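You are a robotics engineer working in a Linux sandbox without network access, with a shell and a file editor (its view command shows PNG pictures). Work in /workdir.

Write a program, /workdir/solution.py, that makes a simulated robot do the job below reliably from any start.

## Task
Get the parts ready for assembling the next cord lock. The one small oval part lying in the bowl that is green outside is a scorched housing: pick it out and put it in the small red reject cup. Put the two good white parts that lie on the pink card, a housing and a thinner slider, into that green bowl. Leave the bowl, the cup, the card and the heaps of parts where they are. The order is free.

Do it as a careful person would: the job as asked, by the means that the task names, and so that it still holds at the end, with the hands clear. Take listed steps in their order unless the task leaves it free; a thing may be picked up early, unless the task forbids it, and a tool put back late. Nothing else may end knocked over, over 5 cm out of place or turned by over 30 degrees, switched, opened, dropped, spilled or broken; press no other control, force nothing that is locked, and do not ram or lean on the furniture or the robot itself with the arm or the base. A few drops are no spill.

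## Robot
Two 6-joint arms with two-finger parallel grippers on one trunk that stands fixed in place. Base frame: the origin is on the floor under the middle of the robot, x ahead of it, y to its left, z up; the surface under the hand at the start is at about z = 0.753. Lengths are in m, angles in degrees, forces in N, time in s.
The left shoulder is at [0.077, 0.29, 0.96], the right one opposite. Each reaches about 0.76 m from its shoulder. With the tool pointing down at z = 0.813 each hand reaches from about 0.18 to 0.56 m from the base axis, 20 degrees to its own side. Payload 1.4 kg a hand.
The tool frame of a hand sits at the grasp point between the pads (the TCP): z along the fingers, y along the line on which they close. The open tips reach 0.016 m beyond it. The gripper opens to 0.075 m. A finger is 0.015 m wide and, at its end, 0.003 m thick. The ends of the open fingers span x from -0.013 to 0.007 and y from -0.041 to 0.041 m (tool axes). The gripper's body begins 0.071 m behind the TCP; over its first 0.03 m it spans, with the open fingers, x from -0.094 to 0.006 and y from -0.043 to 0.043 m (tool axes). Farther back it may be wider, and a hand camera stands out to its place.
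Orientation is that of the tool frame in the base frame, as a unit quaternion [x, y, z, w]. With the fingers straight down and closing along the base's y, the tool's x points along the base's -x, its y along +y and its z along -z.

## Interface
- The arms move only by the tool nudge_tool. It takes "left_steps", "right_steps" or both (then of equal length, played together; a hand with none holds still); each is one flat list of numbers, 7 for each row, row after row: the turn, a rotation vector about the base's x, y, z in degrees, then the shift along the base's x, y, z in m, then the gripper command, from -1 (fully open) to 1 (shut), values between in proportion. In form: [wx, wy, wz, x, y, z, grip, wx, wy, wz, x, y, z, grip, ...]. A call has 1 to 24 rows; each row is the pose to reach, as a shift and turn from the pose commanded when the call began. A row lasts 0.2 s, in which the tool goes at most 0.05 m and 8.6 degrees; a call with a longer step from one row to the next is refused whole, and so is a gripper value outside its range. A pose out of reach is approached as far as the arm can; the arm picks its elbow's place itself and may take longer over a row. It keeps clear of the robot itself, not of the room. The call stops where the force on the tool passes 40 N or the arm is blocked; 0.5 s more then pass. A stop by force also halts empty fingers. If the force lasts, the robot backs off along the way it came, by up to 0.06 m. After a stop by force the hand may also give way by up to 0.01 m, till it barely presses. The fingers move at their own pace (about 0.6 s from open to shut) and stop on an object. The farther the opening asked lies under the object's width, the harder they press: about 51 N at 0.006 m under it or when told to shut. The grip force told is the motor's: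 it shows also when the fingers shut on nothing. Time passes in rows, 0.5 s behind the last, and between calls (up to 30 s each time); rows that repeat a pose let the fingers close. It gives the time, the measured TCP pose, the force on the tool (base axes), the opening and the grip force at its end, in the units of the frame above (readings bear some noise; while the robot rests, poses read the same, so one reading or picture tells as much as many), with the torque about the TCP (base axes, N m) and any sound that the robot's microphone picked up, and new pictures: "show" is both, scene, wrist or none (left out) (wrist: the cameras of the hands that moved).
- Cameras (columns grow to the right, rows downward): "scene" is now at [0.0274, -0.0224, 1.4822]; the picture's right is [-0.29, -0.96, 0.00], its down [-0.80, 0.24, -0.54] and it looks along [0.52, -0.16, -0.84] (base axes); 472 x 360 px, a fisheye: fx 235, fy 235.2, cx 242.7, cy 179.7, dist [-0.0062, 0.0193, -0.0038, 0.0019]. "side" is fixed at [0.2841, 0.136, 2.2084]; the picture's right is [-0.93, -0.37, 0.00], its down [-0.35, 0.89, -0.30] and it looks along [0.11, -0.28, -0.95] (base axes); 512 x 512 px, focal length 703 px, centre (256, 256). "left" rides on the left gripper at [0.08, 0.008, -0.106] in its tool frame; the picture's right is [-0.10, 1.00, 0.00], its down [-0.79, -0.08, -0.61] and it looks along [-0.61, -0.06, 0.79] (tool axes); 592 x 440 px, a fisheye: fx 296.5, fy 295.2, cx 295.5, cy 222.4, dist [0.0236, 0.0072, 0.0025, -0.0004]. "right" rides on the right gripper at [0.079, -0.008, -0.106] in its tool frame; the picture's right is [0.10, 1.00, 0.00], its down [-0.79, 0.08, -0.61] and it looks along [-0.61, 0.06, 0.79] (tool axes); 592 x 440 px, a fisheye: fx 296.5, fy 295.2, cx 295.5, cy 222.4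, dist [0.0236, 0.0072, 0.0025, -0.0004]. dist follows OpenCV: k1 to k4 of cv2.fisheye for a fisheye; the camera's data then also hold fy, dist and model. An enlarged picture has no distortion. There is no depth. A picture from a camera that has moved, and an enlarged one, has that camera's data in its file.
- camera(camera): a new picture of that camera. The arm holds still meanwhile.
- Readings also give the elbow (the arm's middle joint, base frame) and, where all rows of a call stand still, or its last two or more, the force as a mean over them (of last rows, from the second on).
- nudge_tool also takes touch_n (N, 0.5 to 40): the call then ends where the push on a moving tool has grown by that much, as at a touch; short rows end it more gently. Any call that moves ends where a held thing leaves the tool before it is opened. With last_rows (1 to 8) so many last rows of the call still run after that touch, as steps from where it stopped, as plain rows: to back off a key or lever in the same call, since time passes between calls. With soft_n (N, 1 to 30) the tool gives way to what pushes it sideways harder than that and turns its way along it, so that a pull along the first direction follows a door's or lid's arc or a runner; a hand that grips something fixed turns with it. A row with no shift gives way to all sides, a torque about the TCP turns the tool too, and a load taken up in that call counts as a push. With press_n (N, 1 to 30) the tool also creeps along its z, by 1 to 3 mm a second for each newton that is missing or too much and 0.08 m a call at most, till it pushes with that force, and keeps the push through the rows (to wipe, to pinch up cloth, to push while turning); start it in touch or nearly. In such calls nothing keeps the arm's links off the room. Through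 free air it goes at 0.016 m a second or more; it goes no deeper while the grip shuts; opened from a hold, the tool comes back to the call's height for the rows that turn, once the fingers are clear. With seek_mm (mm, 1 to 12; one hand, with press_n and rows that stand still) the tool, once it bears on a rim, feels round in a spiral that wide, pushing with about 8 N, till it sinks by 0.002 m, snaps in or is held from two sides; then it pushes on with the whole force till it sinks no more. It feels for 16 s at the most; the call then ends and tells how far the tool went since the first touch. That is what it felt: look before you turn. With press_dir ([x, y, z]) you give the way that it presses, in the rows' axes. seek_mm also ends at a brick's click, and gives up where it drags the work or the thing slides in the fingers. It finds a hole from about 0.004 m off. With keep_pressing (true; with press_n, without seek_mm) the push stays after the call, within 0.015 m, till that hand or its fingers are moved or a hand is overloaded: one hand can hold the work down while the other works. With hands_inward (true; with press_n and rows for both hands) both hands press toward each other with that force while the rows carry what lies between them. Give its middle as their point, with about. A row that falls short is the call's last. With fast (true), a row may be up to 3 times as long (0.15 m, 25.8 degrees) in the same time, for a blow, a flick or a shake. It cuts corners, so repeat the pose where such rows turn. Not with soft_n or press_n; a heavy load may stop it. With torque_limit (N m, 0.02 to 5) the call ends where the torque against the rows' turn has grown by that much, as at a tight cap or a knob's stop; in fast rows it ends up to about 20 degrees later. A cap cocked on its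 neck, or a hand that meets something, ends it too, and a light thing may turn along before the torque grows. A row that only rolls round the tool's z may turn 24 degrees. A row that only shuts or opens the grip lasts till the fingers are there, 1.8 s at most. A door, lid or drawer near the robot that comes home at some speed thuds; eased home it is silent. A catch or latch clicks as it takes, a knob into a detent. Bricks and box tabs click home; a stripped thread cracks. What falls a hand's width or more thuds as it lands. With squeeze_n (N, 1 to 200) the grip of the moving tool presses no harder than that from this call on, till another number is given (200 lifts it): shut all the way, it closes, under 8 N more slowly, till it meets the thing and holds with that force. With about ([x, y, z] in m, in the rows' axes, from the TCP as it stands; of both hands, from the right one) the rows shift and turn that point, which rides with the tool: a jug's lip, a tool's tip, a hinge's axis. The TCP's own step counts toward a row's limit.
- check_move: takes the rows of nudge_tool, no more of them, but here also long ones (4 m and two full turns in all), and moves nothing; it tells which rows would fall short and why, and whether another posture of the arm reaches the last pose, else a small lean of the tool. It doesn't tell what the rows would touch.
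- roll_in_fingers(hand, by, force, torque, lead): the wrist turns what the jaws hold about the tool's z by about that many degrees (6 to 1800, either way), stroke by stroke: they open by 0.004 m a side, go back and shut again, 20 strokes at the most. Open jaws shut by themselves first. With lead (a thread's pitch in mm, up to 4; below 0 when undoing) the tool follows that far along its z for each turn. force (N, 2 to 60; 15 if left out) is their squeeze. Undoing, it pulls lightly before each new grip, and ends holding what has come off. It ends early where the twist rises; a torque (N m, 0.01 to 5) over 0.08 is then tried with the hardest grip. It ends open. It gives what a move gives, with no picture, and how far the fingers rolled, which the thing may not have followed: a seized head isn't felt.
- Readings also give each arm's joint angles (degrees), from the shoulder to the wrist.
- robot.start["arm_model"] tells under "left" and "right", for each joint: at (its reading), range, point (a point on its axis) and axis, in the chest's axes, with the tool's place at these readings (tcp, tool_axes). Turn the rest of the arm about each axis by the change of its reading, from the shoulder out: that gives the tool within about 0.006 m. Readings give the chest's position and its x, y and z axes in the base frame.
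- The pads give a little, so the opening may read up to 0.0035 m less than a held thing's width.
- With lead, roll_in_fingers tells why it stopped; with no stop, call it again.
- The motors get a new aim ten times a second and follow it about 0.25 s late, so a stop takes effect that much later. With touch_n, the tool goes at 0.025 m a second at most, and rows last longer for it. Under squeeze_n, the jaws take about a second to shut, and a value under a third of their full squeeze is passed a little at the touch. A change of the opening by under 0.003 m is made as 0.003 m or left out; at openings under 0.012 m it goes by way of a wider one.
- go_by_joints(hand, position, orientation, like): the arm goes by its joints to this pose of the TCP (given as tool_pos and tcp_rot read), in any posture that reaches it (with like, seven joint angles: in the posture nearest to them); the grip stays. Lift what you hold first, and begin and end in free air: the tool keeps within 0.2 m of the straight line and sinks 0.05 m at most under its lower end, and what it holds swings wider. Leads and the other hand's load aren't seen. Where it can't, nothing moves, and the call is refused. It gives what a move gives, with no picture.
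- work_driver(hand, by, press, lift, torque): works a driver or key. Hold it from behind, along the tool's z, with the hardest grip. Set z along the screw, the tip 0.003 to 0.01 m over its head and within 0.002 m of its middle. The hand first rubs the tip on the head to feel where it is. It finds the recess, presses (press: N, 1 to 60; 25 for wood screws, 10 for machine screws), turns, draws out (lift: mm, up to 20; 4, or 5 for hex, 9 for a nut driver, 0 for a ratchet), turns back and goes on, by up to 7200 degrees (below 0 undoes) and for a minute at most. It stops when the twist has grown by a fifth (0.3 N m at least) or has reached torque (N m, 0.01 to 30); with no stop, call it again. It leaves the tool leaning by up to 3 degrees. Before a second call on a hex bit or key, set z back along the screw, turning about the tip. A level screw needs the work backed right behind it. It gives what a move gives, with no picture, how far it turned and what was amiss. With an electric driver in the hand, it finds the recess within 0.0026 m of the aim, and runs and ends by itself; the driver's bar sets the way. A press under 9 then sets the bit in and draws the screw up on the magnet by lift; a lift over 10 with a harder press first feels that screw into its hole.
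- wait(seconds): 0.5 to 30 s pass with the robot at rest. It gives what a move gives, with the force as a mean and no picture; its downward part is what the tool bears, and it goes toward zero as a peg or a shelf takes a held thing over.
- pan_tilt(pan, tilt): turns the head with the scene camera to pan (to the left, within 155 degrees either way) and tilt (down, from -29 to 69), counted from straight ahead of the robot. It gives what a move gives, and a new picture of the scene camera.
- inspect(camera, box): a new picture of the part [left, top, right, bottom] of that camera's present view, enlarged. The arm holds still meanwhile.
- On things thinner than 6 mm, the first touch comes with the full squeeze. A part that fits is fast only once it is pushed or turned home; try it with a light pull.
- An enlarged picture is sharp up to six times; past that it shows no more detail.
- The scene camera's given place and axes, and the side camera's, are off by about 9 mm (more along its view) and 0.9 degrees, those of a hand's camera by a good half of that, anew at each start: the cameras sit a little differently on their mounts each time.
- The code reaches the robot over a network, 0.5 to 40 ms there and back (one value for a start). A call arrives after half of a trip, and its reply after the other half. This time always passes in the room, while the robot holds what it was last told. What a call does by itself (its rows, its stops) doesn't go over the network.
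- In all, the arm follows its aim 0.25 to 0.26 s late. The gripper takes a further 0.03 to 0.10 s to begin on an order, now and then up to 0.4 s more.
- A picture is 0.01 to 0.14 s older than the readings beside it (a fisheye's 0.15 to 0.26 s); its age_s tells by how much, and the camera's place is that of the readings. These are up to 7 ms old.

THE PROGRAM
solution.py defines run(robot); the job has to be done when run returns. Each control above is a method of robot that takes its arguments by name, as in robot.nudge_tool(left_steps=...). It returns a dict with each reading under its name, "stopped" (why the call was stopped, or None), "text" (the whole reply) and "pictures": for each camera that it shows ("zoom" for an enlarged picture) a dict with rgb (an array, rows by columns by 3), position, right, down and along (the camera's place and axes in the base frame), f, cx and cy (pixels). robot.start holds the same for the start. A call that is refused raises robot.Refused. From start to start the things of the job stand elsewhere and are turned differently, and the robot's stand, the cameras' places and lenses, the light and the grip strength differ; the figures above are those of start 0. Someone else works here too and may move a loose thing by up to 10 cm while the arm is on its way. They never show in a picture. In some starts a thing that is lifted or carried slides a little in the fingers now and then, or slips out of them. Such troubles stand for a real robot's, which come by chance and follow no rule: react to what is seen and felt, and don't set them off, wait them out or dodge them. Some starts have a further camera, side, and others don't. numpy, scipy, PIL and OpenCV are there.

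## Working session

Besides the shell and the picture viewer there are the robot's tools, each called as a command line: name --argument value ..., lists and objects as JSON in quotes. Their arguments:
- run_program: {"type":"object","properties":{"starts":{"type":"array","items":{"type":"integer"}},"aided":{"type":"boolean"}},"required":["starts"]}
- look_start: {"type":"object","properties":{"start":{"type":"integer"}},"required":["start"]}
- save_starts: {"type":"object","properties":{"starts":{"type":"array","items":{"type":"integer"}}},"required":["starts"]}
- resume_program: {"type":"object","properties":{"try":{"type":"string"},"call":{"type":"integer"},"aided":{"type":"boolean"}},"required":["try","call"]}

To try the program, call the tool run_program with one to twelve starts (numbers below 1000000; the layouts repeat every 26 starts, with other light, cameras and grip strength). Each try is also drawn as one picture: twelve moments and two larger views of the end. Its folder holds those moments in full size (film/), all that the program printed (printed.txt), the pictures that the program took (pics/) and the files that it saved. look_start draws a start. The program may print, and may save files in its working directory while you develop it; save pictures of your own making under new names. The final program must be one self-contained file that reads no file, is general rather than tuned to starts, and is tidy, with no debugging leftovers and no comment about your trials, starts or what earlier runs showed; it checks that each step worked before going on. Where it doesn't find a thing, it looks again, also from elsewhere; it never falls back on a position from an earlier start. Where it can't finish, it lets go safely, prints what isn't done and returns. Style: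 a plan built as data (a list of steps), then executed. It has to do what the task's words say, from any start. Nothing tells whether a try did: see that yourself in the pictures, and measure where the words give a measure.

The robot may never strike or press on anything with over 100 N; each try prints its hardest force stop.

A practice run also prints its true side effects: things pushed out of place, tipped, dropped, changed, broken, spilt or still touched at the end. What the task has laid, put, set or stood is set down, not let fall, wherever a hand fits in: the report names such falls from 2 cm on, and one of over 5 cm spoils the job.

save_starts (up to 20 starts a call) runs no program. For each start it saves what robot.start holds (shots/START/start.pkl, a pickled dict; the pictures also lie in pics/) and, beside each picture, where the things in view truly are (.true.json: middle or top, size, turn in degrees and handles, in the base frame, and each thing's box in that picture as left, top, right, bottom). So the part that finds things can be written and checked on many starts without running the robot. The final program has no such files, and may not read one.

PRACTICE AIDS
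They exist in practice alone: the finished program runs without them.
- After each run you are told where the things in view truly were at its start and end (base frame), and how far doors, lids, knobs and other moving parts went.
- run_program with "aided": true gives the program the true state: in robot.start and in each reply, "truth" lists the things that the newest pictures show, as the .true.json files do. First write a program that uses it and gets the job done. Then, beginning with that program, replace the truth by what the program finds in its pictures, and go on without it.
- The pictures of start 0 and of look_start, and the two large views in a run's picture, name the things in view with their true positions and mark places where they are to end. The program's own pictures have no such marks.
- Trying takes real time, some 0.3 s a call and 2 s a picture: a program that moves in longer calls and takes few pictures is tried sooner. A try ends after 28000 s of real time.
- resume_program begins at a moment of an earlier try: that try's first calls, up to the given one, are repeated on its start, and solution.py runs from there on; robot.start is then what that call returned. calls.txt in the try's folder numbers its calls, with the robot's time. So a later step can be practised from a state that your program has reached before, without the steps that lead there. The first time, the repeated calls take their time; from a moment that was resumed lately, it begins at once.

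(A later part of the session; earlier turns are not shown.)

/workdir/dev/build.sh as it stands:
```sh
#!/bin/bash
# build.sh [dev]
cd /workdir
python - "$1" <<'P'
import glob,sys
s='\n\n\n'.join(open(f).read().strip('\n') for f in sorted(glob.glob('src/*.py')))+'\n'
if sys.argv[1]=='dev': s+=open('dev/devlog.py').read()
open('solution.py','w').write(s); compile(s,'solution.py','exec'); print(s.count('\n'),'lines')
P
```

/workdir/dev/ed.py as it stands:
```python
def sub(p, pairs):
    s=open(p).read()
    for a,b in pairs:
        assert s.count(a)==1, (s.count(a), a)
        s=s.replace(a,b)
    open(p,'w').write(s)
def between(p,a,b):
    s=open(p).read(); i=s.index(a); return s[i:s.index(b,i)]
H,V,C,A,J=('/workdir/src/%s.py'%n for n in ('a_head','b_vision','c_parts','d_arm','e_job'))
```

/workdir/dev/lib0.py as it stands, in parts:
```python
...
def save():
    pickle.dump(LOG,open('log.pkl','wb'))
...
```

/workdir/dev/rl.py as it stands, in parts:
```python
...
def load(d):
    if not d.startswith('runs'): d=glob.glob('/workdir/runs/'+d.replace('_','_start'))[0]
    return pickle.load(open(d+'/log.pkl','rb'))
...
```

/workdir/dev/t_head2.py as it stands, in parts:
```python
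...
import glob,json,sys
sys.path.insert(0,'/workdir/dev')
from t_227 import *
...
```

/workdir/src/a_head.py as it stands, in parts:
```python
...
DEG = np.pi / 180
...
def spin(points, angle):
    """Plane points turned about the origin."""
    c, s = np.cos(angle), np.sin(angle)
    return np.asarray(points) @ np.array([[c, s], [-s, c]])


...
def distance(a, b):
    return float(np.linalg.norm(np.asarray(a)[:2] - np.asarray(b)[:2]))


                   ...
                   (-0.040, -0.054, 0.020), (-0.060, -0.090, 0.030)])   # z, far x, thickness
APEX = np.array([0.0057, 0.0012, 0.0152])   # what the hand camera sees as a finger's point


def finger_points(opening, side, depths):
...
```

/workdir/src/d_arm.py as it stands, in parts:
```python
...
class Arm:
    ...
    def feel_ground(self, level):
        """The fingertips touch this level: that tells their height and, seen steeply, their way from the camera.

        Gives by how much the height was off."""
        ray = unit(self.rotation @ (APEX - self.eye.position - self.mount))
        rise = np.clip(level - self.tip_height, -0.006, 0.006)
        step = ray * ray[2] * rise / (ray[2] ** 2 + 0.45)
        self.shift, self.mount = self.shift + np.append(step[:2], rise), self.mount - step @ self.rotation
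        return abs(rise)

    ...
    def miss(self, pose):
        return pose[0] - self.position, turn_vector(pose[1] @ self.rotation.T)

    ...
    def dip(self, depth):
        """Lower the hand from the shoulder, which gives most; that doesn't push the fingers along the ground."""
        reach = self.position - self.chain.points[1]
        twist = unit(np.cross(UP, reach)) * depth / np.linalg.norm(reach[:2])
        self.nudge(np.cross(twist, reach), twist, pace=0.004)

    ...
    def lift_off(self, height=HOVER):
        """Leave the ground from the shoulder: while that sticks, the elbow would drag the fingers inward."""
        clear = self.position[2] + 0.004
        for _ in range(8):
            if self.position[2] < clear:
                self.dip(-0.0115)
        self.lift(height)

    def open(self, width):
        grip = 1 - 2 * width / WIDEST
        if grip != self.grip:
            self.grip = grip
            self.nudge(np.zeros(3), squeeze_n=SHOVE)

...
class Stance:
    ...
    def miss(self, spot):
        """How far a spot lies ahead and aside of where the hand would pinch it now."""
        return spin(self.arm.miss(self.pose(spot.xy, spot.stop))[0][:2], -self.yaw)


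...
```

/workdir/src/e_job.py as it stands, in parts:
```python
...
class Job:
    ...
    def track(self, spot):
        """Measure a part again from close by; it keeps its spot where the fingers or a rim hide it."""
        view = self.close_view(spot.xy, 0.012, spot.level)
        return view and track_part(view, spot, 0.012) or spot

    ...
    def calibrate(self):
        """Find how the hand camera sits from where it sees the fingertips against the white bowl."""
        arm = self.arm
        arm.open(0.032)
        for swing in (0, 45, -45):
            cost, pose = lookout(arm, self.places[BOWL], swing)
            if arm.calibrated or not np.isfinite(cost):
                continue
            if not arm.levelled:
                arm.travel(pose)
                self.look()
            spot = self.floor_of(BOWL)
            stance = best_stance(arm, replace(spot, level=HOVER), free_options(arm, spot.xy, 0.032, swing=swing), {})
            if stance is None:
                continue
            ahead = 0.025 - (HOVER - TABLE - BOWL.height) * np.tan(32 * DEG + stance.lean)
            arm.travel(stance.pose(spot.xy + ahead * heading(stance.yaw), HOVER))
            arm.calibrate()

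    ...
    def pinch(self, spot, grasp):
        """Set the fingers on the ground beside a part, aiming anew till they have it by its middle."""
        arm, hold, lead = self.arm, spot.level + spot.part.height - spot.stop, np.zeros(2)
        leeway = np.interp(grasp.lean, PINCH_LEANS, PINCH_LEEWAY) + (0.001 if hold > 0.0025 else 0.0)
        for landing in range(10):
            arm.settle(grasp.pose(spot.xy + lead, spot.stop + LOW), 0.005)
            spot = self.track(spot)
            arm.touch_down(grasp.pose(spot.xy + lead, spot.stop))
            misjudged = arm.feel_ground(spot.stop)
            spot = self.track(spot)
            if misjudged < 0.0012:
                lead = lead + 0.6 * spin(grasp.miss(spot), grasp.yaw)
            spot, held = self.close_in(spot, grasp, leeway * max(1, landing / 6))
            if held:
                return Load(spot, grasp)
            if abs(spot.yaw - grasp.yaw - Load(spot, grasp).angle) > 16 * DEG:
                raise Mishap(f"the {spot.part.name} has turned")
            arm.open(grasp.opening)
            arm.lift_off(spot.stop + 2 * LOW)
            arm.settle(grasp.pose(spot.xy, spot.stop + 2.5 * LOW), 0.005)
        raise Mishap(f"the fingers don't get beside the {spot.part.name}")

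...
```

```bash
cd /workdir && grep -h SERIES runs/050_*/notes.txt | cut -c17-; for s in 235 103; do grep -A6 OFF runs/050_start$s/notes.txt | grep -E "nudge|OFF" | awk '/OFF/{n++} n==2||n==10' | sed -E 's/ +/ /g; s/tw \[[^]]*\]//; s/ F .*//'; done
```

```text
 scor l y269 L10 2.2,-1.6,0.5 0.3,0.9,0.1 -1.6,0.6,0.2 -0.4,1.3,-0.4
 good r y360 L25 -1.3,1.9,1.1 -2.3,0.4,-0.2 -2.4,0.4,-0.1 -1.1,-0.5,0.4
 slid r y361 L25 3.3,0.5,2.5 -2.5,-2.2,-0.9 -0.4,-0.4,0.3 -3.9,-0.4,0.3
 scor r y84 L20 3.4,-0.6,3.8 -1.2,-0.4,-0.6 -1.4,0.1,-0.5 -0.1,-0.7,0.4
 good r y84 L25 -1.2,-0.8,1.8 -2.3,-0.1,0.6 -1.8,-0.0,-0.7 -3.0,0.6,0.1
 slid r y354 L15 -1.7,0.9,1.3 -3.4,-0.1,-0.4 -2.4,0.7,0.3 -2.5,-0.9,-0.3
 44 62.6 OFF
 45 64.8 nudge [ 2.6 3. 11.5] got [ 0. -0.2 0.9]  tip z 8.9
 46 66.5 nudge [ 2.6 3. 11.5] got [ 0.5 -0.8 1.2]  tip z 10.1
 47 68.3 nudge [ 2.5 3. 11.5] got [1. 1.3 1.9]  tip z 12.1
 48 70.2 nudge [ 0. 0. 49.9] got [-0.4 -0.9 45.6]  tip z 57.6
 49 71.6 nudge [ -0.5 0.1 -29.7] got [ 1.9 2.9 -17.8]  tip z 39.7
 50 72.7 nudge [ -2.4 -2.8 -11.9] got [ -4.5 -6.1 -17.2]  tip z 22.6
189 260.8 OFF
190 262.8 nudge [ 3.6 2. 11.5] got [-1.2 -1.4 0.6]  tip z 3.9
191 264.5 nudge [ 3.6 2. 11.5] got [0.2 0.2 1.4]  tip z 5.3
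192 266.3 nudge [ 3.6 2. 11.5] got [2. 1.3 7.2]  tip z 12.5
193 268.0 nudge [ 0. 0. 43.5] got [ 0. -0.2 41.2]  tip z 53.6
194 269.6 nudge [ -2.3 -0.9 -30.5] got [ 0.5 0.3 -18.1]  tip z 35.4
195 270.7 nudge [ -2.8 -1.2 -12.4] got [-1.6 -0.9 -6.4]  tip z 29.1
 45 66.9 OFF
 46 68.8 nudge [ 4. -2.3 11.5] got [ 0.3 -0.2 0. ]  tip z 8.1
 47 70.5 nudge [ 4. -2.3 11.5] got [-2.4 0.4 2.7]  tip z 10.7
 48 72.2 nudge [ 3.9 -2.3 11.5] got [ 4.7 -2.8 11.7]  tip z 22.2
 49 74.0 nudge [ 0. 0. 37.2] got [ 0.2 0.3 34.9]  tip z 57.2
 50 75.3 nudge [ -1.6 2. -29.4] got [ 1.3 -0.8 -17.3]  tip z 39.7
 51 76.4 nudge [ -2.9 2.8 -12.1] got [ -3.8 2.6 -10.8]  tip z 29.3
194 264.7 OFF
195 266.6 nudge [ 3.8 1.4 11.5] got [-1.1 -0.4 0.8]  tip z 4.1
196 268.3 nudge [ 3.7 1.4 11.5] got [ 0.3 -0.2 0.6]  tip z 4.7
197 270.0 nudge [ 3.7 1.4 11.5] got [-0.6 -0.9 4.8]  tip z 9.5
198 271.7 nudge [ 0. 0. 47.2] got [ 1.6 1.9 49.3]  tip z 58.8
199 273.2 nudge [ -1.2 -1.2 -35.5] got [ 2.2 -0.9 -20.1]  tip z 38.6
200 274.6 nudge [ -3.4 -0.3 -15.4] got [ -3. -0.2 -15.6]  tip z 23.1
```

```bash
cd /workdir && cat > /tmp/e.py <<'E'
import sys; sys.path.insert(0,'/workdir/dev')
from ed import *
sub(H,[('''APEX = np.array([0.0057, 0.0012, 0.0152])   # what the hand camera sees as a finger's point
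''','''APEX = np.array([0.0057, 0.0012, 0.0152])   # what the hand camera sees as a finger's point
SQUINT = 32 * DEG                           # between the fingers and the camera's line of sight to that point
''')])
sub(A,[('        Gives by how much the height was off."""','        Gives how much higher they are than was thought."""'),
('return abs(rise)','return rise'),
('self.dip(-0.0115)','self.dip(-1.2 * DEG * distance(self.position, self.chain.points[1]))'),
])
sub(J,[('''            misjudged = arm.feel_ground(spot.stop)
            spot = self.track(spot)
            if misjudged < 0.0012:
                lead = lead + 0.6 * spin(grasp.miss(spot), grasp.yaw)
''','''            parallax = arm.feel_ground(spot.stop) * np.tan(SQUINT + grasp.lean)     # this share of a miss won't recur
            spot = self.track(spot)
            lead = lead + 0.6 * spin(grasp.miss(spot) - (parallax, 0.0), grasp.yaw)
'''),
('np.tan(32 * DEG + stance.lean)','np.tan(SQUINT + stance.lean)')])
E
python /tmp/e.py && dev/build.sh dev && python - <<'P'
import glob,json,numpy as np
from PIL import Image,ImageDraw
def lastpinch(d):
    fs=sorted(glob.glob(f'runs/{d}/pics/*_zoom.json')); n=[int(f.split('/')[-1][:3]) for f in fs]
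    return [f for f,a,b,c in zip(fs[2:],n,n[1:],n[2:]) if c-a<=6 and json.load(open(f))['position'][2]<0.89][-1][:-4]+'png'
L=[('LOST 124','runs/044_start124/pics/242_zoom.png'),('LOST 235','runs/047_start235/pics/362_zoom.png')]+[('held '+d[-3:],lastpinch(d)) for d in ('045_start124','048_start235','047_start228','047_start233','043_start111','043_start115')]
M=Image.new('RGB',(1280,400))
for i,(t,f) in enumerate(L):
    im=Image.open(f).convert('RGB'); w=im.size[0]
    im=im.crop((int(.25*w),int(.45*w),int(.75*w),int(.7625*w))).resize((320,200),Image.LANCZOS).point(lambda v:int(255*(v/255)**0.6)); ImageDraw.Draw(im).text((3,3),t,fill=(255,255,0)); M.paste(im,(320*(i%4),200*(i//4)))
M.save('dev/m1.png')
P
```

```text
1615 lines
```

View /workdir/dev/m1.png

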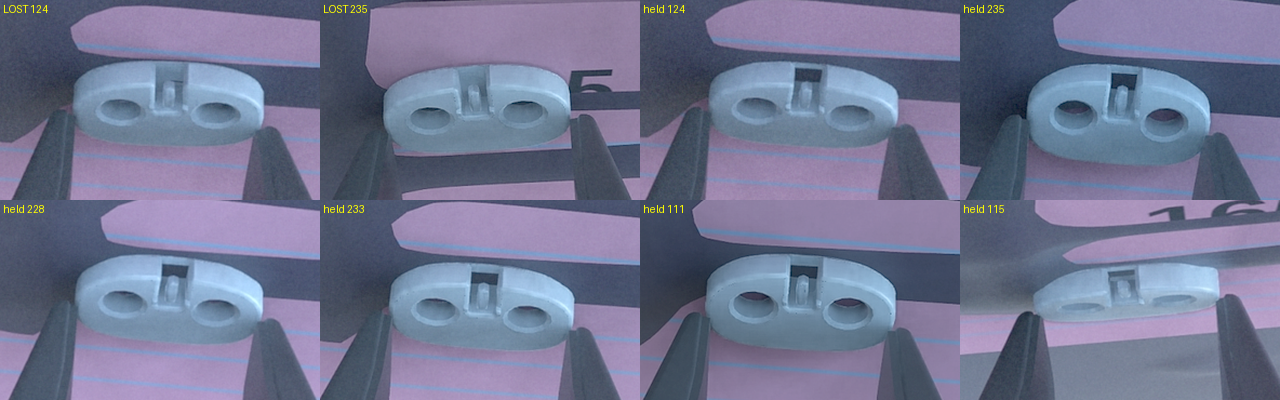

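```bash
cd /workdir && wc -l src/*.py && cat dev/build.sh && cat src/a_head.py src/d_arm.py
```

```text
  199 src/a_head.py
  287 src/b_vision.py
  184 src/c_parts.py
  424 src/d_arm.py
  447 src/e_job.py
 1541 total
#!/bin/bash
# build.sh [dev]
cd /workdir
python - "$1" <<'P'
import glob,sys
s='\n\n\n'.join(open(f).read().strip('\n') for f in sorted(glob.glob('src/*.py')))+'\n'
if sys.argv[1]=='dev': s+=open('dev/devlog.py').read()
open('solution.py','w').write(s); compile(s,'solution.py','exec'); print(s.count('\n'),'lines')
P
"""Get the parts ready for the next cord lock.

The scorched housing goes from the green bowl into the red cup; the good housing and the
slider go from the pink card into the bowl.  The arms' readings are off by millimetres and
degrees, so every picture of a hand camera is levelled on the rims and the card's edges, and
the parts are measured in it against the fingertips.  Lengths are in m, angles in radians.
"""
import copy
import re
from contextlib import contextmanager
from dataclasses import dataclass, replace
from functools import cache
from itertools import product

import cv2
import numpy as np
from scipy.ndimage import map_coordinates, uniform_filter1d
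from scipy.optimize import least_squares, minimize
from scipy.spatial.transform import Rotation

DEG = np.pi / 180
UP = np.array([0.0, 0.0, 1.0])
TABLE = 0.75
GROUND = TABLE + 0.001      # what a part lies on outside the vessels
CLOTH = TABLE + 0.0033      # where the cloth stops a fingertip


# ---------------------------------------------------------------- the things of the job

@dataclass(frozen=True)
class Vessel:
    """A round vessel, white inside.  Heights count from the table."""
    name: str
    radius: float          # of the white inside, at the rim
    height: float
    floor: float
    wall: tuple            # middle line of the wall as (radius, height) points
    hue: tuple             # direction of the outside's colour in (red, blue) tone
    berth: float           # how far aside of the middle a part is laid, to leave room for another


@dataclass(frozen=True)
class Card:
    name: str
    length: float
    width: float
    height: float


@dataclass(frozen=True)
class Part:
    """A flat oval part with two cord holes."""
    name: str
    length: float
    width: float
    height: float
    roundness: tuple       # of its two long sides: 1 for an ellipse, less for squarer corners
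    bevel: float           # radius of its rounded upper and lower edges
    hole_shift: float      # of the holes, toward the first of these sides
    cuts: tuple            # dark slots in its face, as x from and to, y from and to
    notched: bool = False  # one long side has a gap, into which a fingertip's corner would sink
    scorched: bool = False


BOWL = Vessel("green bowl", 0.0614, 0.050, 0.008,
              ((0.028, 0.006), (0.046, 0.022), (0.061, 0.048)), (-0.7, -0.7), 0.0135)
CUP = Vessel("red cup", 0.0381, 0.0365, 0.007,
             ((0.035, 0.002), (0.037, 0.034)), (1.0, 0.0), 0.0)
CARD = Card("pink card", 0.1267, 0.076, 0.001)
HOUSING = Part("good housing", 0.0257, 0.0169, 0.0063, (0.78, 0.83), 0.0013, -0.0007,
               ((-0.0022, -0.0012, -0.0027, 0.0013), (0.0012, 0.0022, -0.0027, 0.0013)))
SCORCHED = replace(HOUSING, name="scorched housing", scorched=True)
SLIDER = Part("slider", 0.0226, 0.014, 0.004, (0.84, 0.62), 0.0005, 0.0009,
              ((-0.0017, 0.0017, 0.001, 0.007),), notched=True)
REJECT = replace(SLIDER, name="earlier reject")
VESSELS = (BOWL, CUP)
LANDMARKS = (BOWL, CUP, CARD)
HOLE_RADIUS, HOLE_OFFSET, HOLE_DEPTH = 0.0024, 0.0056, 0.0003


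@dataclass(frozen=True)
class Spot:
    """Where a part lies: its middle, the direction of its length and what it lies on."""
    part: Part
    xy: np.ndarray
    yaw: float
    level: float
    vessel: Vessel = None
    score: float = 0.0

    @property
    def stop(self):
        """The height at which a fingertip meets the ground here."""
        return max(self.level, CLOTH)

    def moved(self, shift):
        return replace(self, xy=self.xy + shift)

    def gap(self, points):
        """How far plane points lie outside the part."""
        along, across = np.moveaxis(spin(points - self.xy, -self.yaw), -1, 0)
        straight = (self.part.length - self.part.width) / 2
        return np.hypot(np.maximum(np.abs(along) - straight, 0), across) - self.part.width / 2


# ---------------------------------------------------------------- geometry

def turn(vector):
    return Rotation.from_rotvec(vector).as_matrix()


def turn_vector(matrix):
    return Rotation.from_matrix(matrix).as_rotvec()


def heading(angle):
    return np.stack([np.cos(angle), np.sin(angle)], axis=-1)


def spin(points, angle):
    """Plane points turned about the origin."""
    c, s = np.cos(angle), np.sin(angle)
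    return np.asarray(points) @ np.array([[c, s], [-s, c]])


def at_level(xy, z):
    xy = np.asarray(xy, float)
    return np.concatenate([xy, np.full(xy.shape[:-1] + (1,), z)], axis=-1)


def circle(middle, radius, count):
    return np.asarray(middle)[:2] + radius * heading(np.linspace(0, 2 * np.pi, count, endpoint=False))


def distance(a, b):
    return float(np.linalg.norm(np.asarray(a)[:2] - np.asarray(b)[:2]))


def unit(vectors):
    return vectors / (np.linalg.norm(vectors, axis=-1, keepdims=True) + 1e-12)


def oval(part, count=48, inset=0.0):
    """Outline of a part, its length along x."""
    ring = heading(np.linspace(0, 2 * np.pi, count, endpoint=False))
    power = np.where(ring[:, 1:] > 0, *part.roundness)
    return np.sign(ring) * np.abs(ring) ** power * (np.array([part.length, part.width]) / 2 - inset)


def outline(thing, place):
    """Points on a vessel's rim or the card's edge at place (x, y, yaw), with inward normals."""
    if isinstance(thing, Vessel):
        inward = -heading(np.linspace(0, 2 * np.pi, int(thing.radius * 1300), endpoint=False))
        points = -inward * thing.radius
    else:
        half = np.array([thing.length, thing.width]) / 2
        points, inward = [], []
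        for normal in np.array([(1, 0), (-1, 0), (0, 1), (0, -1)]):
            edge = half * np.abs(normal[::-1])
            for share in np.linspace(-0.94, 0.94, int(edge.max() * 500)):
                points.append(-normal * half + share * edge)
                inward.append(normal)
        points, inward = spin(points, place[2]), spin(inward, place[2])
    return at_level(points + place[:2], TABLE + thing.height), at_level(inward, 0.0)


# ---------------------------------------------------------------- the gripper's shape (tool frame)

HEEL = np.array([0.007, 0.0, 0.016])        # the fingertip's corner on the camera's side
TOE = np.array([-0.005, 0.0, 0.016])        # and its other one
FINGER = np.array([(0.016, -0.005, 0.003), (-0.016, -0.032, 0.008),
                   (-0.040, -0.054, 0.020), (-0.060, -0.090, 0.030)])   # z, far x, thickness
APEX = np.array([0.0057, 0.0012, 0.0152])   # what the hand camera sees as a finger's point
SQUINT = 32 * DEG                           # between the fingers and the camera's line of sight to that point


def finger_points(opening, side, depths):
    """Points on the two faces of one finger at the given tool z."""
    far, thick = (np.interp(-depths, -FINGER[:, 0], FINGER[:, i]) for i in (1, 2))
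    return np.array([(x, side * (opening / 2 + y), z)
                     for z, far_x, t in zip(depths, far, thick)
                     for x in np.linspace(far_x, HEEL[0], 6) for y in (0.0, t)])


def box_points(low, high, count=5):
    axes = [np.linspace(a, b, count) for a, b in zip(low, high)]
    return np.stack(np.meshgrid(*axes), axis=-1).reshape(-1, 3)


BODY = box_points((-0.094, -0.050, -0.105), (0.006, 0.050, -0.062))
CAMERA_POD = box_points((0.060, -0.026, -0.130), (0.104, 0.026, -0.094), 4)


@cache
def hand_points(opening):
    depths = np.arange(FINGER[0, 0], FINGER[-1, 0], -0.004)
    return np.vstack([finger_points(opening, side, depths) for side in (-1, 1)] + [BODY, CAMERA_POD])


# ---------------------------------------------------------------- the arms

HOVER = TABLE + BOWL.height + 0.03      # fingertips at this height pass over the vessels
WIDEST = 0.075
SQUEEZE = 3.0       # N, to hold a part: a hard pinch on its upper edge squeezes it out
SHOVE = 25.0        # N, to slide the fingertips over the ground
TOUCH = 5.0         # N upward, more than the joints' friction makes
STEP = 0.006        # of the way down to the ground
PADS_GIVE = 0.0004
PACES = {False: (0.035, 6 * DEG), True: (0.02, 5 * DEG)}     # longest row, by whether a part is held
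FOLDED = 154        # degrees at the elbow, where the wrist meets the shoulder


class Mishap(Exception):
    """A step didn't work; looking again and repeating it may help."""


def shortfall(value, wanted, scale):
    """A cost that grows as a value falls under the wanted one."""
    return (np.maximum(wanted - value, 0) / scale) ** 2


class Chain:
    """An arm's joints, worked out for many postures at once."""

    def __init__(self, start, side):
        model, chest = start["arm_model"][side], np.transpose(start["chest axes"])
        self.used = np.linalg.norm(model["axis"], axis=1) > 0.5
        self.home = np.array(model["at"])[self.used] * DEG
        self.limits = np.array(model["range"])[self.used].T * DEG
        self.points = np.array(model["point"])[self.used] @ chest.T + start["chest position"]
        self.axes = unit(np.array(model["axis"])[self.used] @ chest.T)
        self.tcp = chest @ model["tcp"] + start["chest position"]
        self.tool = Rotation.from_matrix(chest @ np.transpose(model["tool_axes"])).as_matrix()

    def forward(self, joints):
        """The tool's positions and rotations, and a point and the direction of each joint's axis."""
        rotation, shift, points, axes = np.tile(np.eye(3), (len(joints), 1, 1)), 0.0, [], []
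        for point, axis, angles in zip(self.points, self.axes, (joints - self.home).T):
            points.append(rotation @ point + shift)
            axes.append(rotation @ axis)
            rotation = rotation @ turn(np.outer(angles, axis))
            shift = points[-1] - rotation @ point
        return rotation @ self.tcp + shift, rotation @ self.tool, np.stack(points, 1), np.stack(axes, 1)

    def solve(self, positions, rotations):
        """Joint angles for the poses, and whether they reach them."""
        joints = np.tile(self.home, (len(positions), 1))
        for _ in range(30):
            position, rotation, points, axes = self.forward(joints)
            miss = np.hstack([positions - position, 0.2 * turn_vector(rotations @ rotation.swapaxes(1, 2))])
            effect = np.concatenate([np.cross(axes, position[:, None] - points), 0.2 * axes], axis=2)
            step = np.linalg.solve(effect @ effect.swapaxes(1, 2) + 1e-4 * np.eye(6), effect @ miss[..., None])[..., 0]
            joints = np.clip(joints + step / np.maximum(np.abs(step).max(axis=1, keepdims=True) / 0.4, 1), *self.limits)
        return joints, np.linalg.norm(miss, axis=1) < 0.001

    def strain(self, positions, rotations):
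        """A cost for poses near a joint's stop or the stretched or folded arm; infinite for those beyond."""
        joints, reached = self.solve(positions, rotations)
        room = np.minimum(joints - self.limits[0], self.limits[1] - joints).min(axis=1) / DEG
        bend = joints[:, 2] / DEG
        cost = shortfall(room, 15, 8) + shortfall(bend, 42, 15) + shortfall(FOLDED - bend, 12, 6)
        return np.where(reached & (room > 4) & (bend > 14) & (bend < FOLDED), cost, np.inf)


class Arm:
    """One arm.  Its poses are its readings, corrected by what its camera has shown of the table."""

    def __init__(self, robot, side):
        self.robot, self.side = robot, side
        self.chain = Chain(robot.start, side)
        self.tilt, self.shift = np.eye(3), np.zeros(3)
        self.mount = np.zeros(3)            # shift of the camera, in the tool frame
        self.levelled = self.calibrated = self.parked = False
        self.grip = -1.0
        self.reply = robot.start
        self.eye = View(robot.start["pictures"][side])      # the camera, in the tool frame
        self.eye.position = (self.eye.position - self.position) @ self.rotation
        self.eye.axes = self.rotation.T @ self.eye.axes

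    def reading(self, name):
        return np.array(self.reply[f"{self.side}_{name}"], float)

    @property
    def position(self):
        return self.reading("tool_pos") + self.shift

    @property
    def rotation(self):
        return self.tilt @ Rotation.from_quat(self.reading("tcp_rot")).as_matrix()

    @property
    def opening(self):
        return float(self.reading("opening"))

    @property
    def holding(self):
        return self.grip == 1.0 and self.opening > 0.0015

    @property
    def tip_height(self):
        upward = self.rotation[2]
        return self.position[2] + min(HEEL @ upward, TOE @ upward) - abs(upward[1]) * self.opening / 2

    def as_read(self, positions, rotations):
        return positions - self.shift, self.tilt.T @ rotations

    def correct(self, error):
        self.tilt = turn([error[0], error[1], 0.0]) @ self.tilt
        self.shift = self.shift + error[2] * UP
        self.levelled = True

    def feel_ground(self, level):
        """The fingertips touch this level: that tells their height and, seen steeply, their way from the camera.

        Gives how much higher they are than was thought."""
        ray = unit(self.rotation @ (APEX - self.eye.position - self.mount))
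        rise = np.clip(level - self.tip_height, -0.006, 0.006)
        step = ray * ray[2] * rise / (ray[2] ** 2 + 0.45)
        self.shift, self.mount = self.shift + np.append(step[:2], rise), self.mount - step @ self.rotation
        return rise

    def view(self, picture):
        """A picture of this hand's camera, placed as the hand is, with the gripper masked."""
        view, position, rotation = View(picture), self.position, self.rotation
        view.position = position + self.tilt @ (view.position - self.reading("tool_pos")) + rotation @ self.mount
        view.axes, view.pivot = self.tilt @ view.axes, position
        margin = int(view.focal[0] * (0.008 if self.calibrated else 0.035))
        for side, depths in product((-1, 1), (FINGER[:2, 0], FINGER[1:, 0])):
            view.hide(finger_points(self.opening, side, depths) @ rotation.T + position, margin)
        view.hide(BODY @ rotation.T + position, 3 * margin)
        return view

    def zoom(self, points):
        """An enlarged view of these points; None if they are out of sight."""
        box = frame(self.eye, (points - self.position) @ self.rotation - self.mount)
        return box and self.view(self.robot.inspect(camera=self.side, box=box)["pictures"]["zoom"])

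    def calibrate(self):
        """Shift the camera's mount so that the fingertips, seen against white, are where they belong."""
        rotation = self.rotation
        tips = np.array([APEX * (1, side, 1) + (0, side * self.opening / 2, 0) for side in (-1, 1)])
        tips = tips @ rotation.T + self.position
        view = self.zoom(np.vstack([tips + 0.02 * axis for axis in (*rotation.T, *-rotation.T)]))
        pixels = [find_apex(view, tip, tip - 0.01 * rotation[:, 2]) for tip in tips]
        if any(pixel is None for pixel in pixels):
            return
        per_metre = view.focal[0] / np.linalg.norm(tips[0] - view.position)

        def misses(shift):
            return np.append((view.project(tips - rotation @ shift) - pixels) / per_metre / 0.0004, shift / 0.004)

        fit = least_squares(misses, np.zeros(3), x_scale=0.001)
        if fit.cost < 8:
            self.mount, self.calibrated = fit.x, True

    def row(self, shift, rotation):
        return [float(value) for value in (*turn_vector(rotation) / DEG, *shift, self.grip)]

    def play(self, shifts, turns, **options):
        """Go through shifts and turns that count from the pose as it is now."""
        self.parked = False
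        shift, rotation = np.zeros(3), np.eye(3)
        for first in range(0, len(shifts), 22):
            rows = [self.row(shifts[i] - shift, turns[i] @ rotation.T) for i in range(len(shifts))[first:first + 22]]
            self.reply = self.robot.nudge_tool(**{f"{self.side}_steps": sum(rows + rows[-1:] * 2, [])}, **options)
            if self.reply["stopped"]:
                raise Mishap(f"the {self.side} arm stopped: {self.reply['stopped']}")
            shift, rotation = shifts[first + len(rows) - 1], turns[first + len(rows) - 1]

    def nudge(self, shift, twist=(0.0, 0.0, 0.0), pace=0.015, **options):
        longest, widest = PACES[self.holding]
        count = int(max(np.linalg.norm(shift) / min(pace, longest), np.linalg.norm(twist) / widest)) + 1
        shares = np.arange(1, count + 1)[:, None] / count
        self.play(shares * shift, turn(shares * twist), **options)

    def miss(self, pose):
        return pose[0] - self.position, turn_vector(pose[1] @ self.rotation.T)

    def settle(self, pose, tolerance):
        """Go straight to a pose, and on by what is missing while friction holds the arm back."""
        for _ in range(6):
            shift, twist = self.miss(pose)
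            if np.linalg.norm(shift * (1, 1, 0.5)) < tolerance and np.linalg.norm(twist) < 2 * DEG + 5 * tolerance:
                return
            self.nudge(shift, twist)
        if np.linalg.norm(self.miss(pose)[0]) > 0.012:
            raise Mishap(f"the {self.side} arm doesn't get to its place")

    def lift(self, height=HOVER):
        for _ in range(4):
            if self.tip_height < height - 0.006:
                self.nudge(UP * 1.25 * (height + 0.004 - self.tip_height), pace=0.012)

    def way_to(self, pose, count):
        """Shifts and turns that swing the joints evenly to a pose, without sinking on the way."""
        start = self.reading("joint angles")[self.chain.used] * DEG
        goal = self.chain.solve(*self.as_read(pose[0][None], pose[1][None]))[0][0]
        positions, rotations = self.chain.forward(np.linspace(start, goal, count))[:2]
        positions[:, 2] = np.maximum(positions[:, 2], np.linspace(*positions[[0, -1], 2], count))
        return positions - positions[0], rotations @ rotations[0].T

    def crowding(self, pose):
        """Ask the robot how its own body hems in the way down to a pose: a cost, infinite if it bars it."""
        shifts, turns = self.way_to((pose[0] + 0.08 * UP, pose[1]), 7)
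        rows = [self.row(*step) for step in zip(shifts, turns)]
        inward = 0.012 * unit(self.chain.points[0, :2] - pose[0][:2])
        for aside in (np.zeros(2), *(spin(inward, angle * DEG) for angle in (-50, 0, 50))):
            rows += [self.row(shifts[-1] + at_level(aside, -depth), turns[-1]) for depth in (0.0, 0.03, 0.06, 0.09)]
        short = self.robot.check_move(**{f"{self.side}_steps": sum(rows, [])}).get(f"{self.side} hand would fall short")
        if not short or "the other arm" in short:
            return 0.0
        return 6.0 if int(re.search(r"\d+", short)[0]) > len(shifts) + 4 else np.inf

    def travel(self, pose, tolerance=0.005):
        """Rise clear, then go to a pose at an even pace."""
        self.lift()
        shift, twist = self.miss(pose)
        if np.linalg.norm(shift) > 0.03 or np.linalg.norm(twist) > 10 * DEG:
            shifts, turns = self.way_to(pose, 201)
            turned = np.linalg.norm(turn_vector(turns[1:] @ turns[:-1].swapaxes(1, 2)), axis=1)
            moved = np.linalg.norm(np.diff(shifts, axis=0), axis=1)
            rows = np.cumsum((np.column_stack([moved, turned]) / PACES[self.holding]).max(axis=1))
            marks = 1 + np.searchsorted(rows, np.linspace(0, rows[-1], int(rows[-1]) + 2)[1:])
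            self.play(shifts[marks], turns[marks])
        self.settle(pose, tolerance)

    def dip(self, depth):
        """Lower the hand from the shoulder, which gives most; that doesn't push the fingers along the ground."""
        reach = self.position - self.chain.points[1]
        twist = unit(np.cross(UP, reach)) * depth / np.linalg.norm(reach[:2])
        self.nudge(np.cross(twist, reach), twist, pace=0.004)

    def touch_down(self, pose):
        """Step down toward a pose, keeping over it, till the ground holds the hand up; then ease off.

        Empty fingers are set down firmly, a held part only just."""
        pressed = 0.0
        for _ in range(20):
            (shift, twist), before = self.miss(pose), self.position[2]
            if self.holding and shift[2] > (-0.004 if pressed else -0.001):
                break
            if shift[2] < -0.003 and not pressed:
                self.nudge(np.append(shift[:2], -STEP), twist, pace=0.004)
            else:
                self.dip(STEP)
            sunk = max(before - self.position[2], 0.0)
            pressed = pressed + STEP - sunk if sunk < 0.4 * STEP else 0.0
            if pressed > (0.007 if self.reading("contact_force")[2] > TOUCH else 0.04):
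                break
        self.nudge(UP * 0.005, pace=0.004)
        if abs(self.miss(pose)[0][2]) > 0.012:
            raise Mishap(f"the {self.side} hand meets the ground at a wrong height")

    def lift_off(self, height=HOVER):
        """Leave the ground from the shoulder: while that sticks, the elbow would drag the fingers inward."""
        clear = self.position[2] + 0.004
        for _ in range(8):
            if self.position[2] < clear:
                self.dip(-1.2 * DEG * distance(self.position, self.chain.points[1]))
        self.lift(height)

    def open(self, width):
        grip = 1 - 2 * width / WIDEST
        if grip != self.grip:
            self.grip = grip
            self.nudge(np.zeros(3), squeeze_n=SHOVE)

    def shut(self, width):
        """Close lightly on a thing of that width, easing off the ground while it holds the fingertips back."""
        self.grip = 1.0
        for ease in (0.0, 0.003, 0.003, 0.003):
            self.nudge(UP * ease, squeeze_n=SQUEEZE)
            if self.opening < width:
                return

    def rest(self):
        self.reply = self.robot.wait(seconds=1.5)

    def park(self):
        """Go up and to this arm's own side, out of the other's way and the head camera's view."""
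        if not self.parked:
            self.travel(tool_poses(np.array([0.25, 0.42 * np.sign(self.chain.points[0, 1]), 1.01]), 0.0, 0.0))
            self.parked = True


# ---------------------------------------------------------------- choosing how to hold the hand

LEANS = np.arange(0, 46, 5) * DEG
# Leaning fingers reach the ground with their heel only.  By lean: how far ahead of the heel
# a thin part is best pinched, and by how much that may be missed.
PINCH_LEANS = np.array([0, 5, 10, 15, 20]) * DEG
PINCH_AHEAD = (0.0050, 0.0025, 0.0010, 0.0005, 0.0003)
PINCH_LEEWAY = (0.0028, 0.0024, 0.0018, 0.0015, 0.0013)


def tool_poses(point, yaw, lean):
    """Poses that pinch at a point on the ground, the fingers leaning forward along the yaw."""
    rotation = Rotation.from_euler("ZY", np.stack([yaw, np.negative(lean)], axis=-1)).as_matrix() * (-1, 1, -1)
    ahead = heading(yaw) * np.interp(lean, PINCH_LEANS, PINCH_AHEAD)[..., None]
    return point - rotation @ HEEL - at_level(ahead, 0.0), rotation


@dataclass(frozen=True)
class Stance:
    """How a hand stands at a spot, with its fingers opened so far."""
    arm: Arm
    yaw: float
    lean: float
    opening: float
    offset: np.ndarray
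    cost: float

    def pose(self, xy, z):
        return tool_poses(at_level(xy[:2] + self.offset, z), self.yaw, self.lean)

    def miss(self, spot):
        """How far a spot lies ahead and aside of where the hand would pinch it now."""
        return spin(self.arm.miss(self.pose(spot.xy, spot.stop))[0][:2], -self.yaw)


@dataclass(frozen=True)
class Load:
    """A part in the fingers: where and how it was taken."""
    spot: Spot
    grasp: Stance

    @property
    def angle(self):
        """Between the part's length and the hand's yaw, once the fingers have squared it."""
        return round((self.spot.yaw - self.grasp.yaw) / (np.pi / 2)) * np.pi / 2

    @property
    def width(self):
        return self.spot.part.width if abs(np.cos(self.angle)) > 0.5 else self.spot.part.length


def wall_gap(points, inside, places):
    """For each set of points, its least gap to the vessels; it dips into the one named, if any."""
    height, gap = points[..., 2] - TABLE, np.ones(points.shape[:-1])
    for vessel in (vessel for vessel in VESSELS if vessel in places):
        radius = np.linalg.norm(points[..., :2] - places[vessel][:2], axis=-1)
        radii, heights = np.transpose(vessel.wall)
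        aside = np.interp(height, heights, radii) - radius if vessel is inside else radius - vessel.radius
        gap = np.minimum(gap, np.maximum(height - vessel.height, aside - 0.002))
    return gap.min(axis=-1)


def part_gap(points, others):
    """For each set of points, its least gap to the parts at these spots."""
    gap = np.ones(points.shape[:-1])
    for other in others:
        gap = np.minimum(gap, np.maximum(points[..., 2] - other.level - other.part.height, other.gap(points[..., :2])))
    return gap.min(axis=-1)


def best_stance(arm, spot, options, places, others=(), load=None):
    """The cheapest of the options (yaw, lean, opening, cost) at a spot, or None.

    With a load, the stance also gets the offset from the spot at which there is most room."""
    yaws, leans, openings, costs = np.transpose(options)
    point = at_level(spot.xy, spot.stop)
    positions, rotations = tool_poses(point, yaws, leans)
    costs = costs + np.maximum(*(arm.chain.strain(*arm.as_read(positions + rise * UP, rotations))
                                 for rise in (0.0, HOVER - spot.stop)))
    berths, berth_costs, best, least = np.zeros((1, 2)), 0.0, None, np.inf
    brush = 0.001 if load else 0.006        # empty fingers may slide down the foot of a wall
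    if load and spot.vessel:
        berths = np.array(list(product(np.linspace(-0.015, 0.015, 7), np.linspace(-0.018, 0.018, 9))))
        berth_costs = (berths[:, 0] / 0.025) ** 2 + ((np.abs(berths[:, 1]) - spot.vessel.berth) / 0.01) ** 2
    for i in np.argsort(costs):
        if costs[i] >= least:
            break
        points = hand_points(openings[i]) @ rotations[i].T + positions[i]
        offsets = at_level(spin(berths, yaws[i] + (load.angle if load else 0.0)), 0.0)[:, None]
        walls, parts = wall_gap(points + offsets, spot.vessel, places), part_gap(points + offsets, others)
        if load:
            rim = point + at_level(spin(oval(load.spot.part, 16), yaws[i] + load.angle), 0.0) + offsets
            walls = np.minimum(walls, wall_gap(rim, spot.vessel, places) + 0.002)
            parts = np.minimum(parts, part_gap(rim, others) - 0.005)
        camera = positions[i] + rotations[i] @ arm.eye.position + 0.01 * UP
        sight = wall_gap(np.linspace(point + FACE * UP, camera, 40), spot.vessel, places)
        total = (costs[i] + berth_costs + np.where(walls < -brush, np.inf, shortfall(walls, 0.005, 0.002))
                 + shortfall(np.maximum(parts, -0.007), 0.004, 0.003)
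                 + np.clip(1 - sight / 0.008, 0, 2) * (0.5 if load else 3.0))
        stance = Stance(arm, yaws[i], leans[i], openings[i], offsets[total.argmin(), 0, :2], total.min())
        if stance.cost < least:
            stance = replace(stance, cost=stance.cost + arm.crowding(stance.pose(spot.xy, spot.stop)))
        if stance.cost < least:
            best, least = stance, stance.cost
    return best


def grasp_options(spot):
    """Ways to take a part: best with upright fingers, across its width or, if notched, by its ends."""
    options = []
    for quarter, skew, lean in product(range(4), (-12, -6, 0, 6, 12), LEANS):
        yaw, by_ends = spot.yaw + (quarter * 90 + skew) * DEG, quarter % 2
        opening = (spot.part.length if by_ends else spot.part.width) + (0.013 if spot.vessel or by_ends else 0.02)
        cost = (lean / (20 * DEG)) ** 2 + (skew / (6 if by_ends else 12)) ** 2
        if spot.part.notched:
            cost += 0.0 if by_ends else 3.0 + lean / (2 * DEG)
        else:
            cost += 1.5 if by_ends else 0.0
        options.append((yaw, lean, opening, cost))
    return options


def free_options(arm, xy, opening, lean=0.0, swing=0):
    """Ways to hold the hand at any yaw; best is that lean, and that swing (degrees) from straight out."""
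    outward = np.arctan2(*(xy[:2] - arm.chain.points[0, :2])[::-1])
    return [(outward + angle * DEG, each, opening,
             ((each - lean) / (20 * DEG)) ** 2 + ((angle - swing) / (30 if swing else 80)) ** 2)
            for angle, each in product(range(-90, 91, 15), (-10 * DEG, -5 * DEG, *LEANS))]


def lookout(arm, xy, swing=0, height=0.125):
    """The cost of a pose that points at a place on the table from that height, and the pose."""
    yaws, leans, _, costs = np.transpose(free_options(arm, xy, 0.0, swing=swing))
    positions, rotations = tool_poses(at_level(xy[:2], TABLE), yaws, leans)
    positions = positions - rotations[:, :, 2] * (height / np.cos(leans))[:, None]
    costs = costs + arm.chain.strain(*arm.as_read(positions, rotations))
    best = costs.argmin()
    return costs[best], (positions[best], rotations[best])
```

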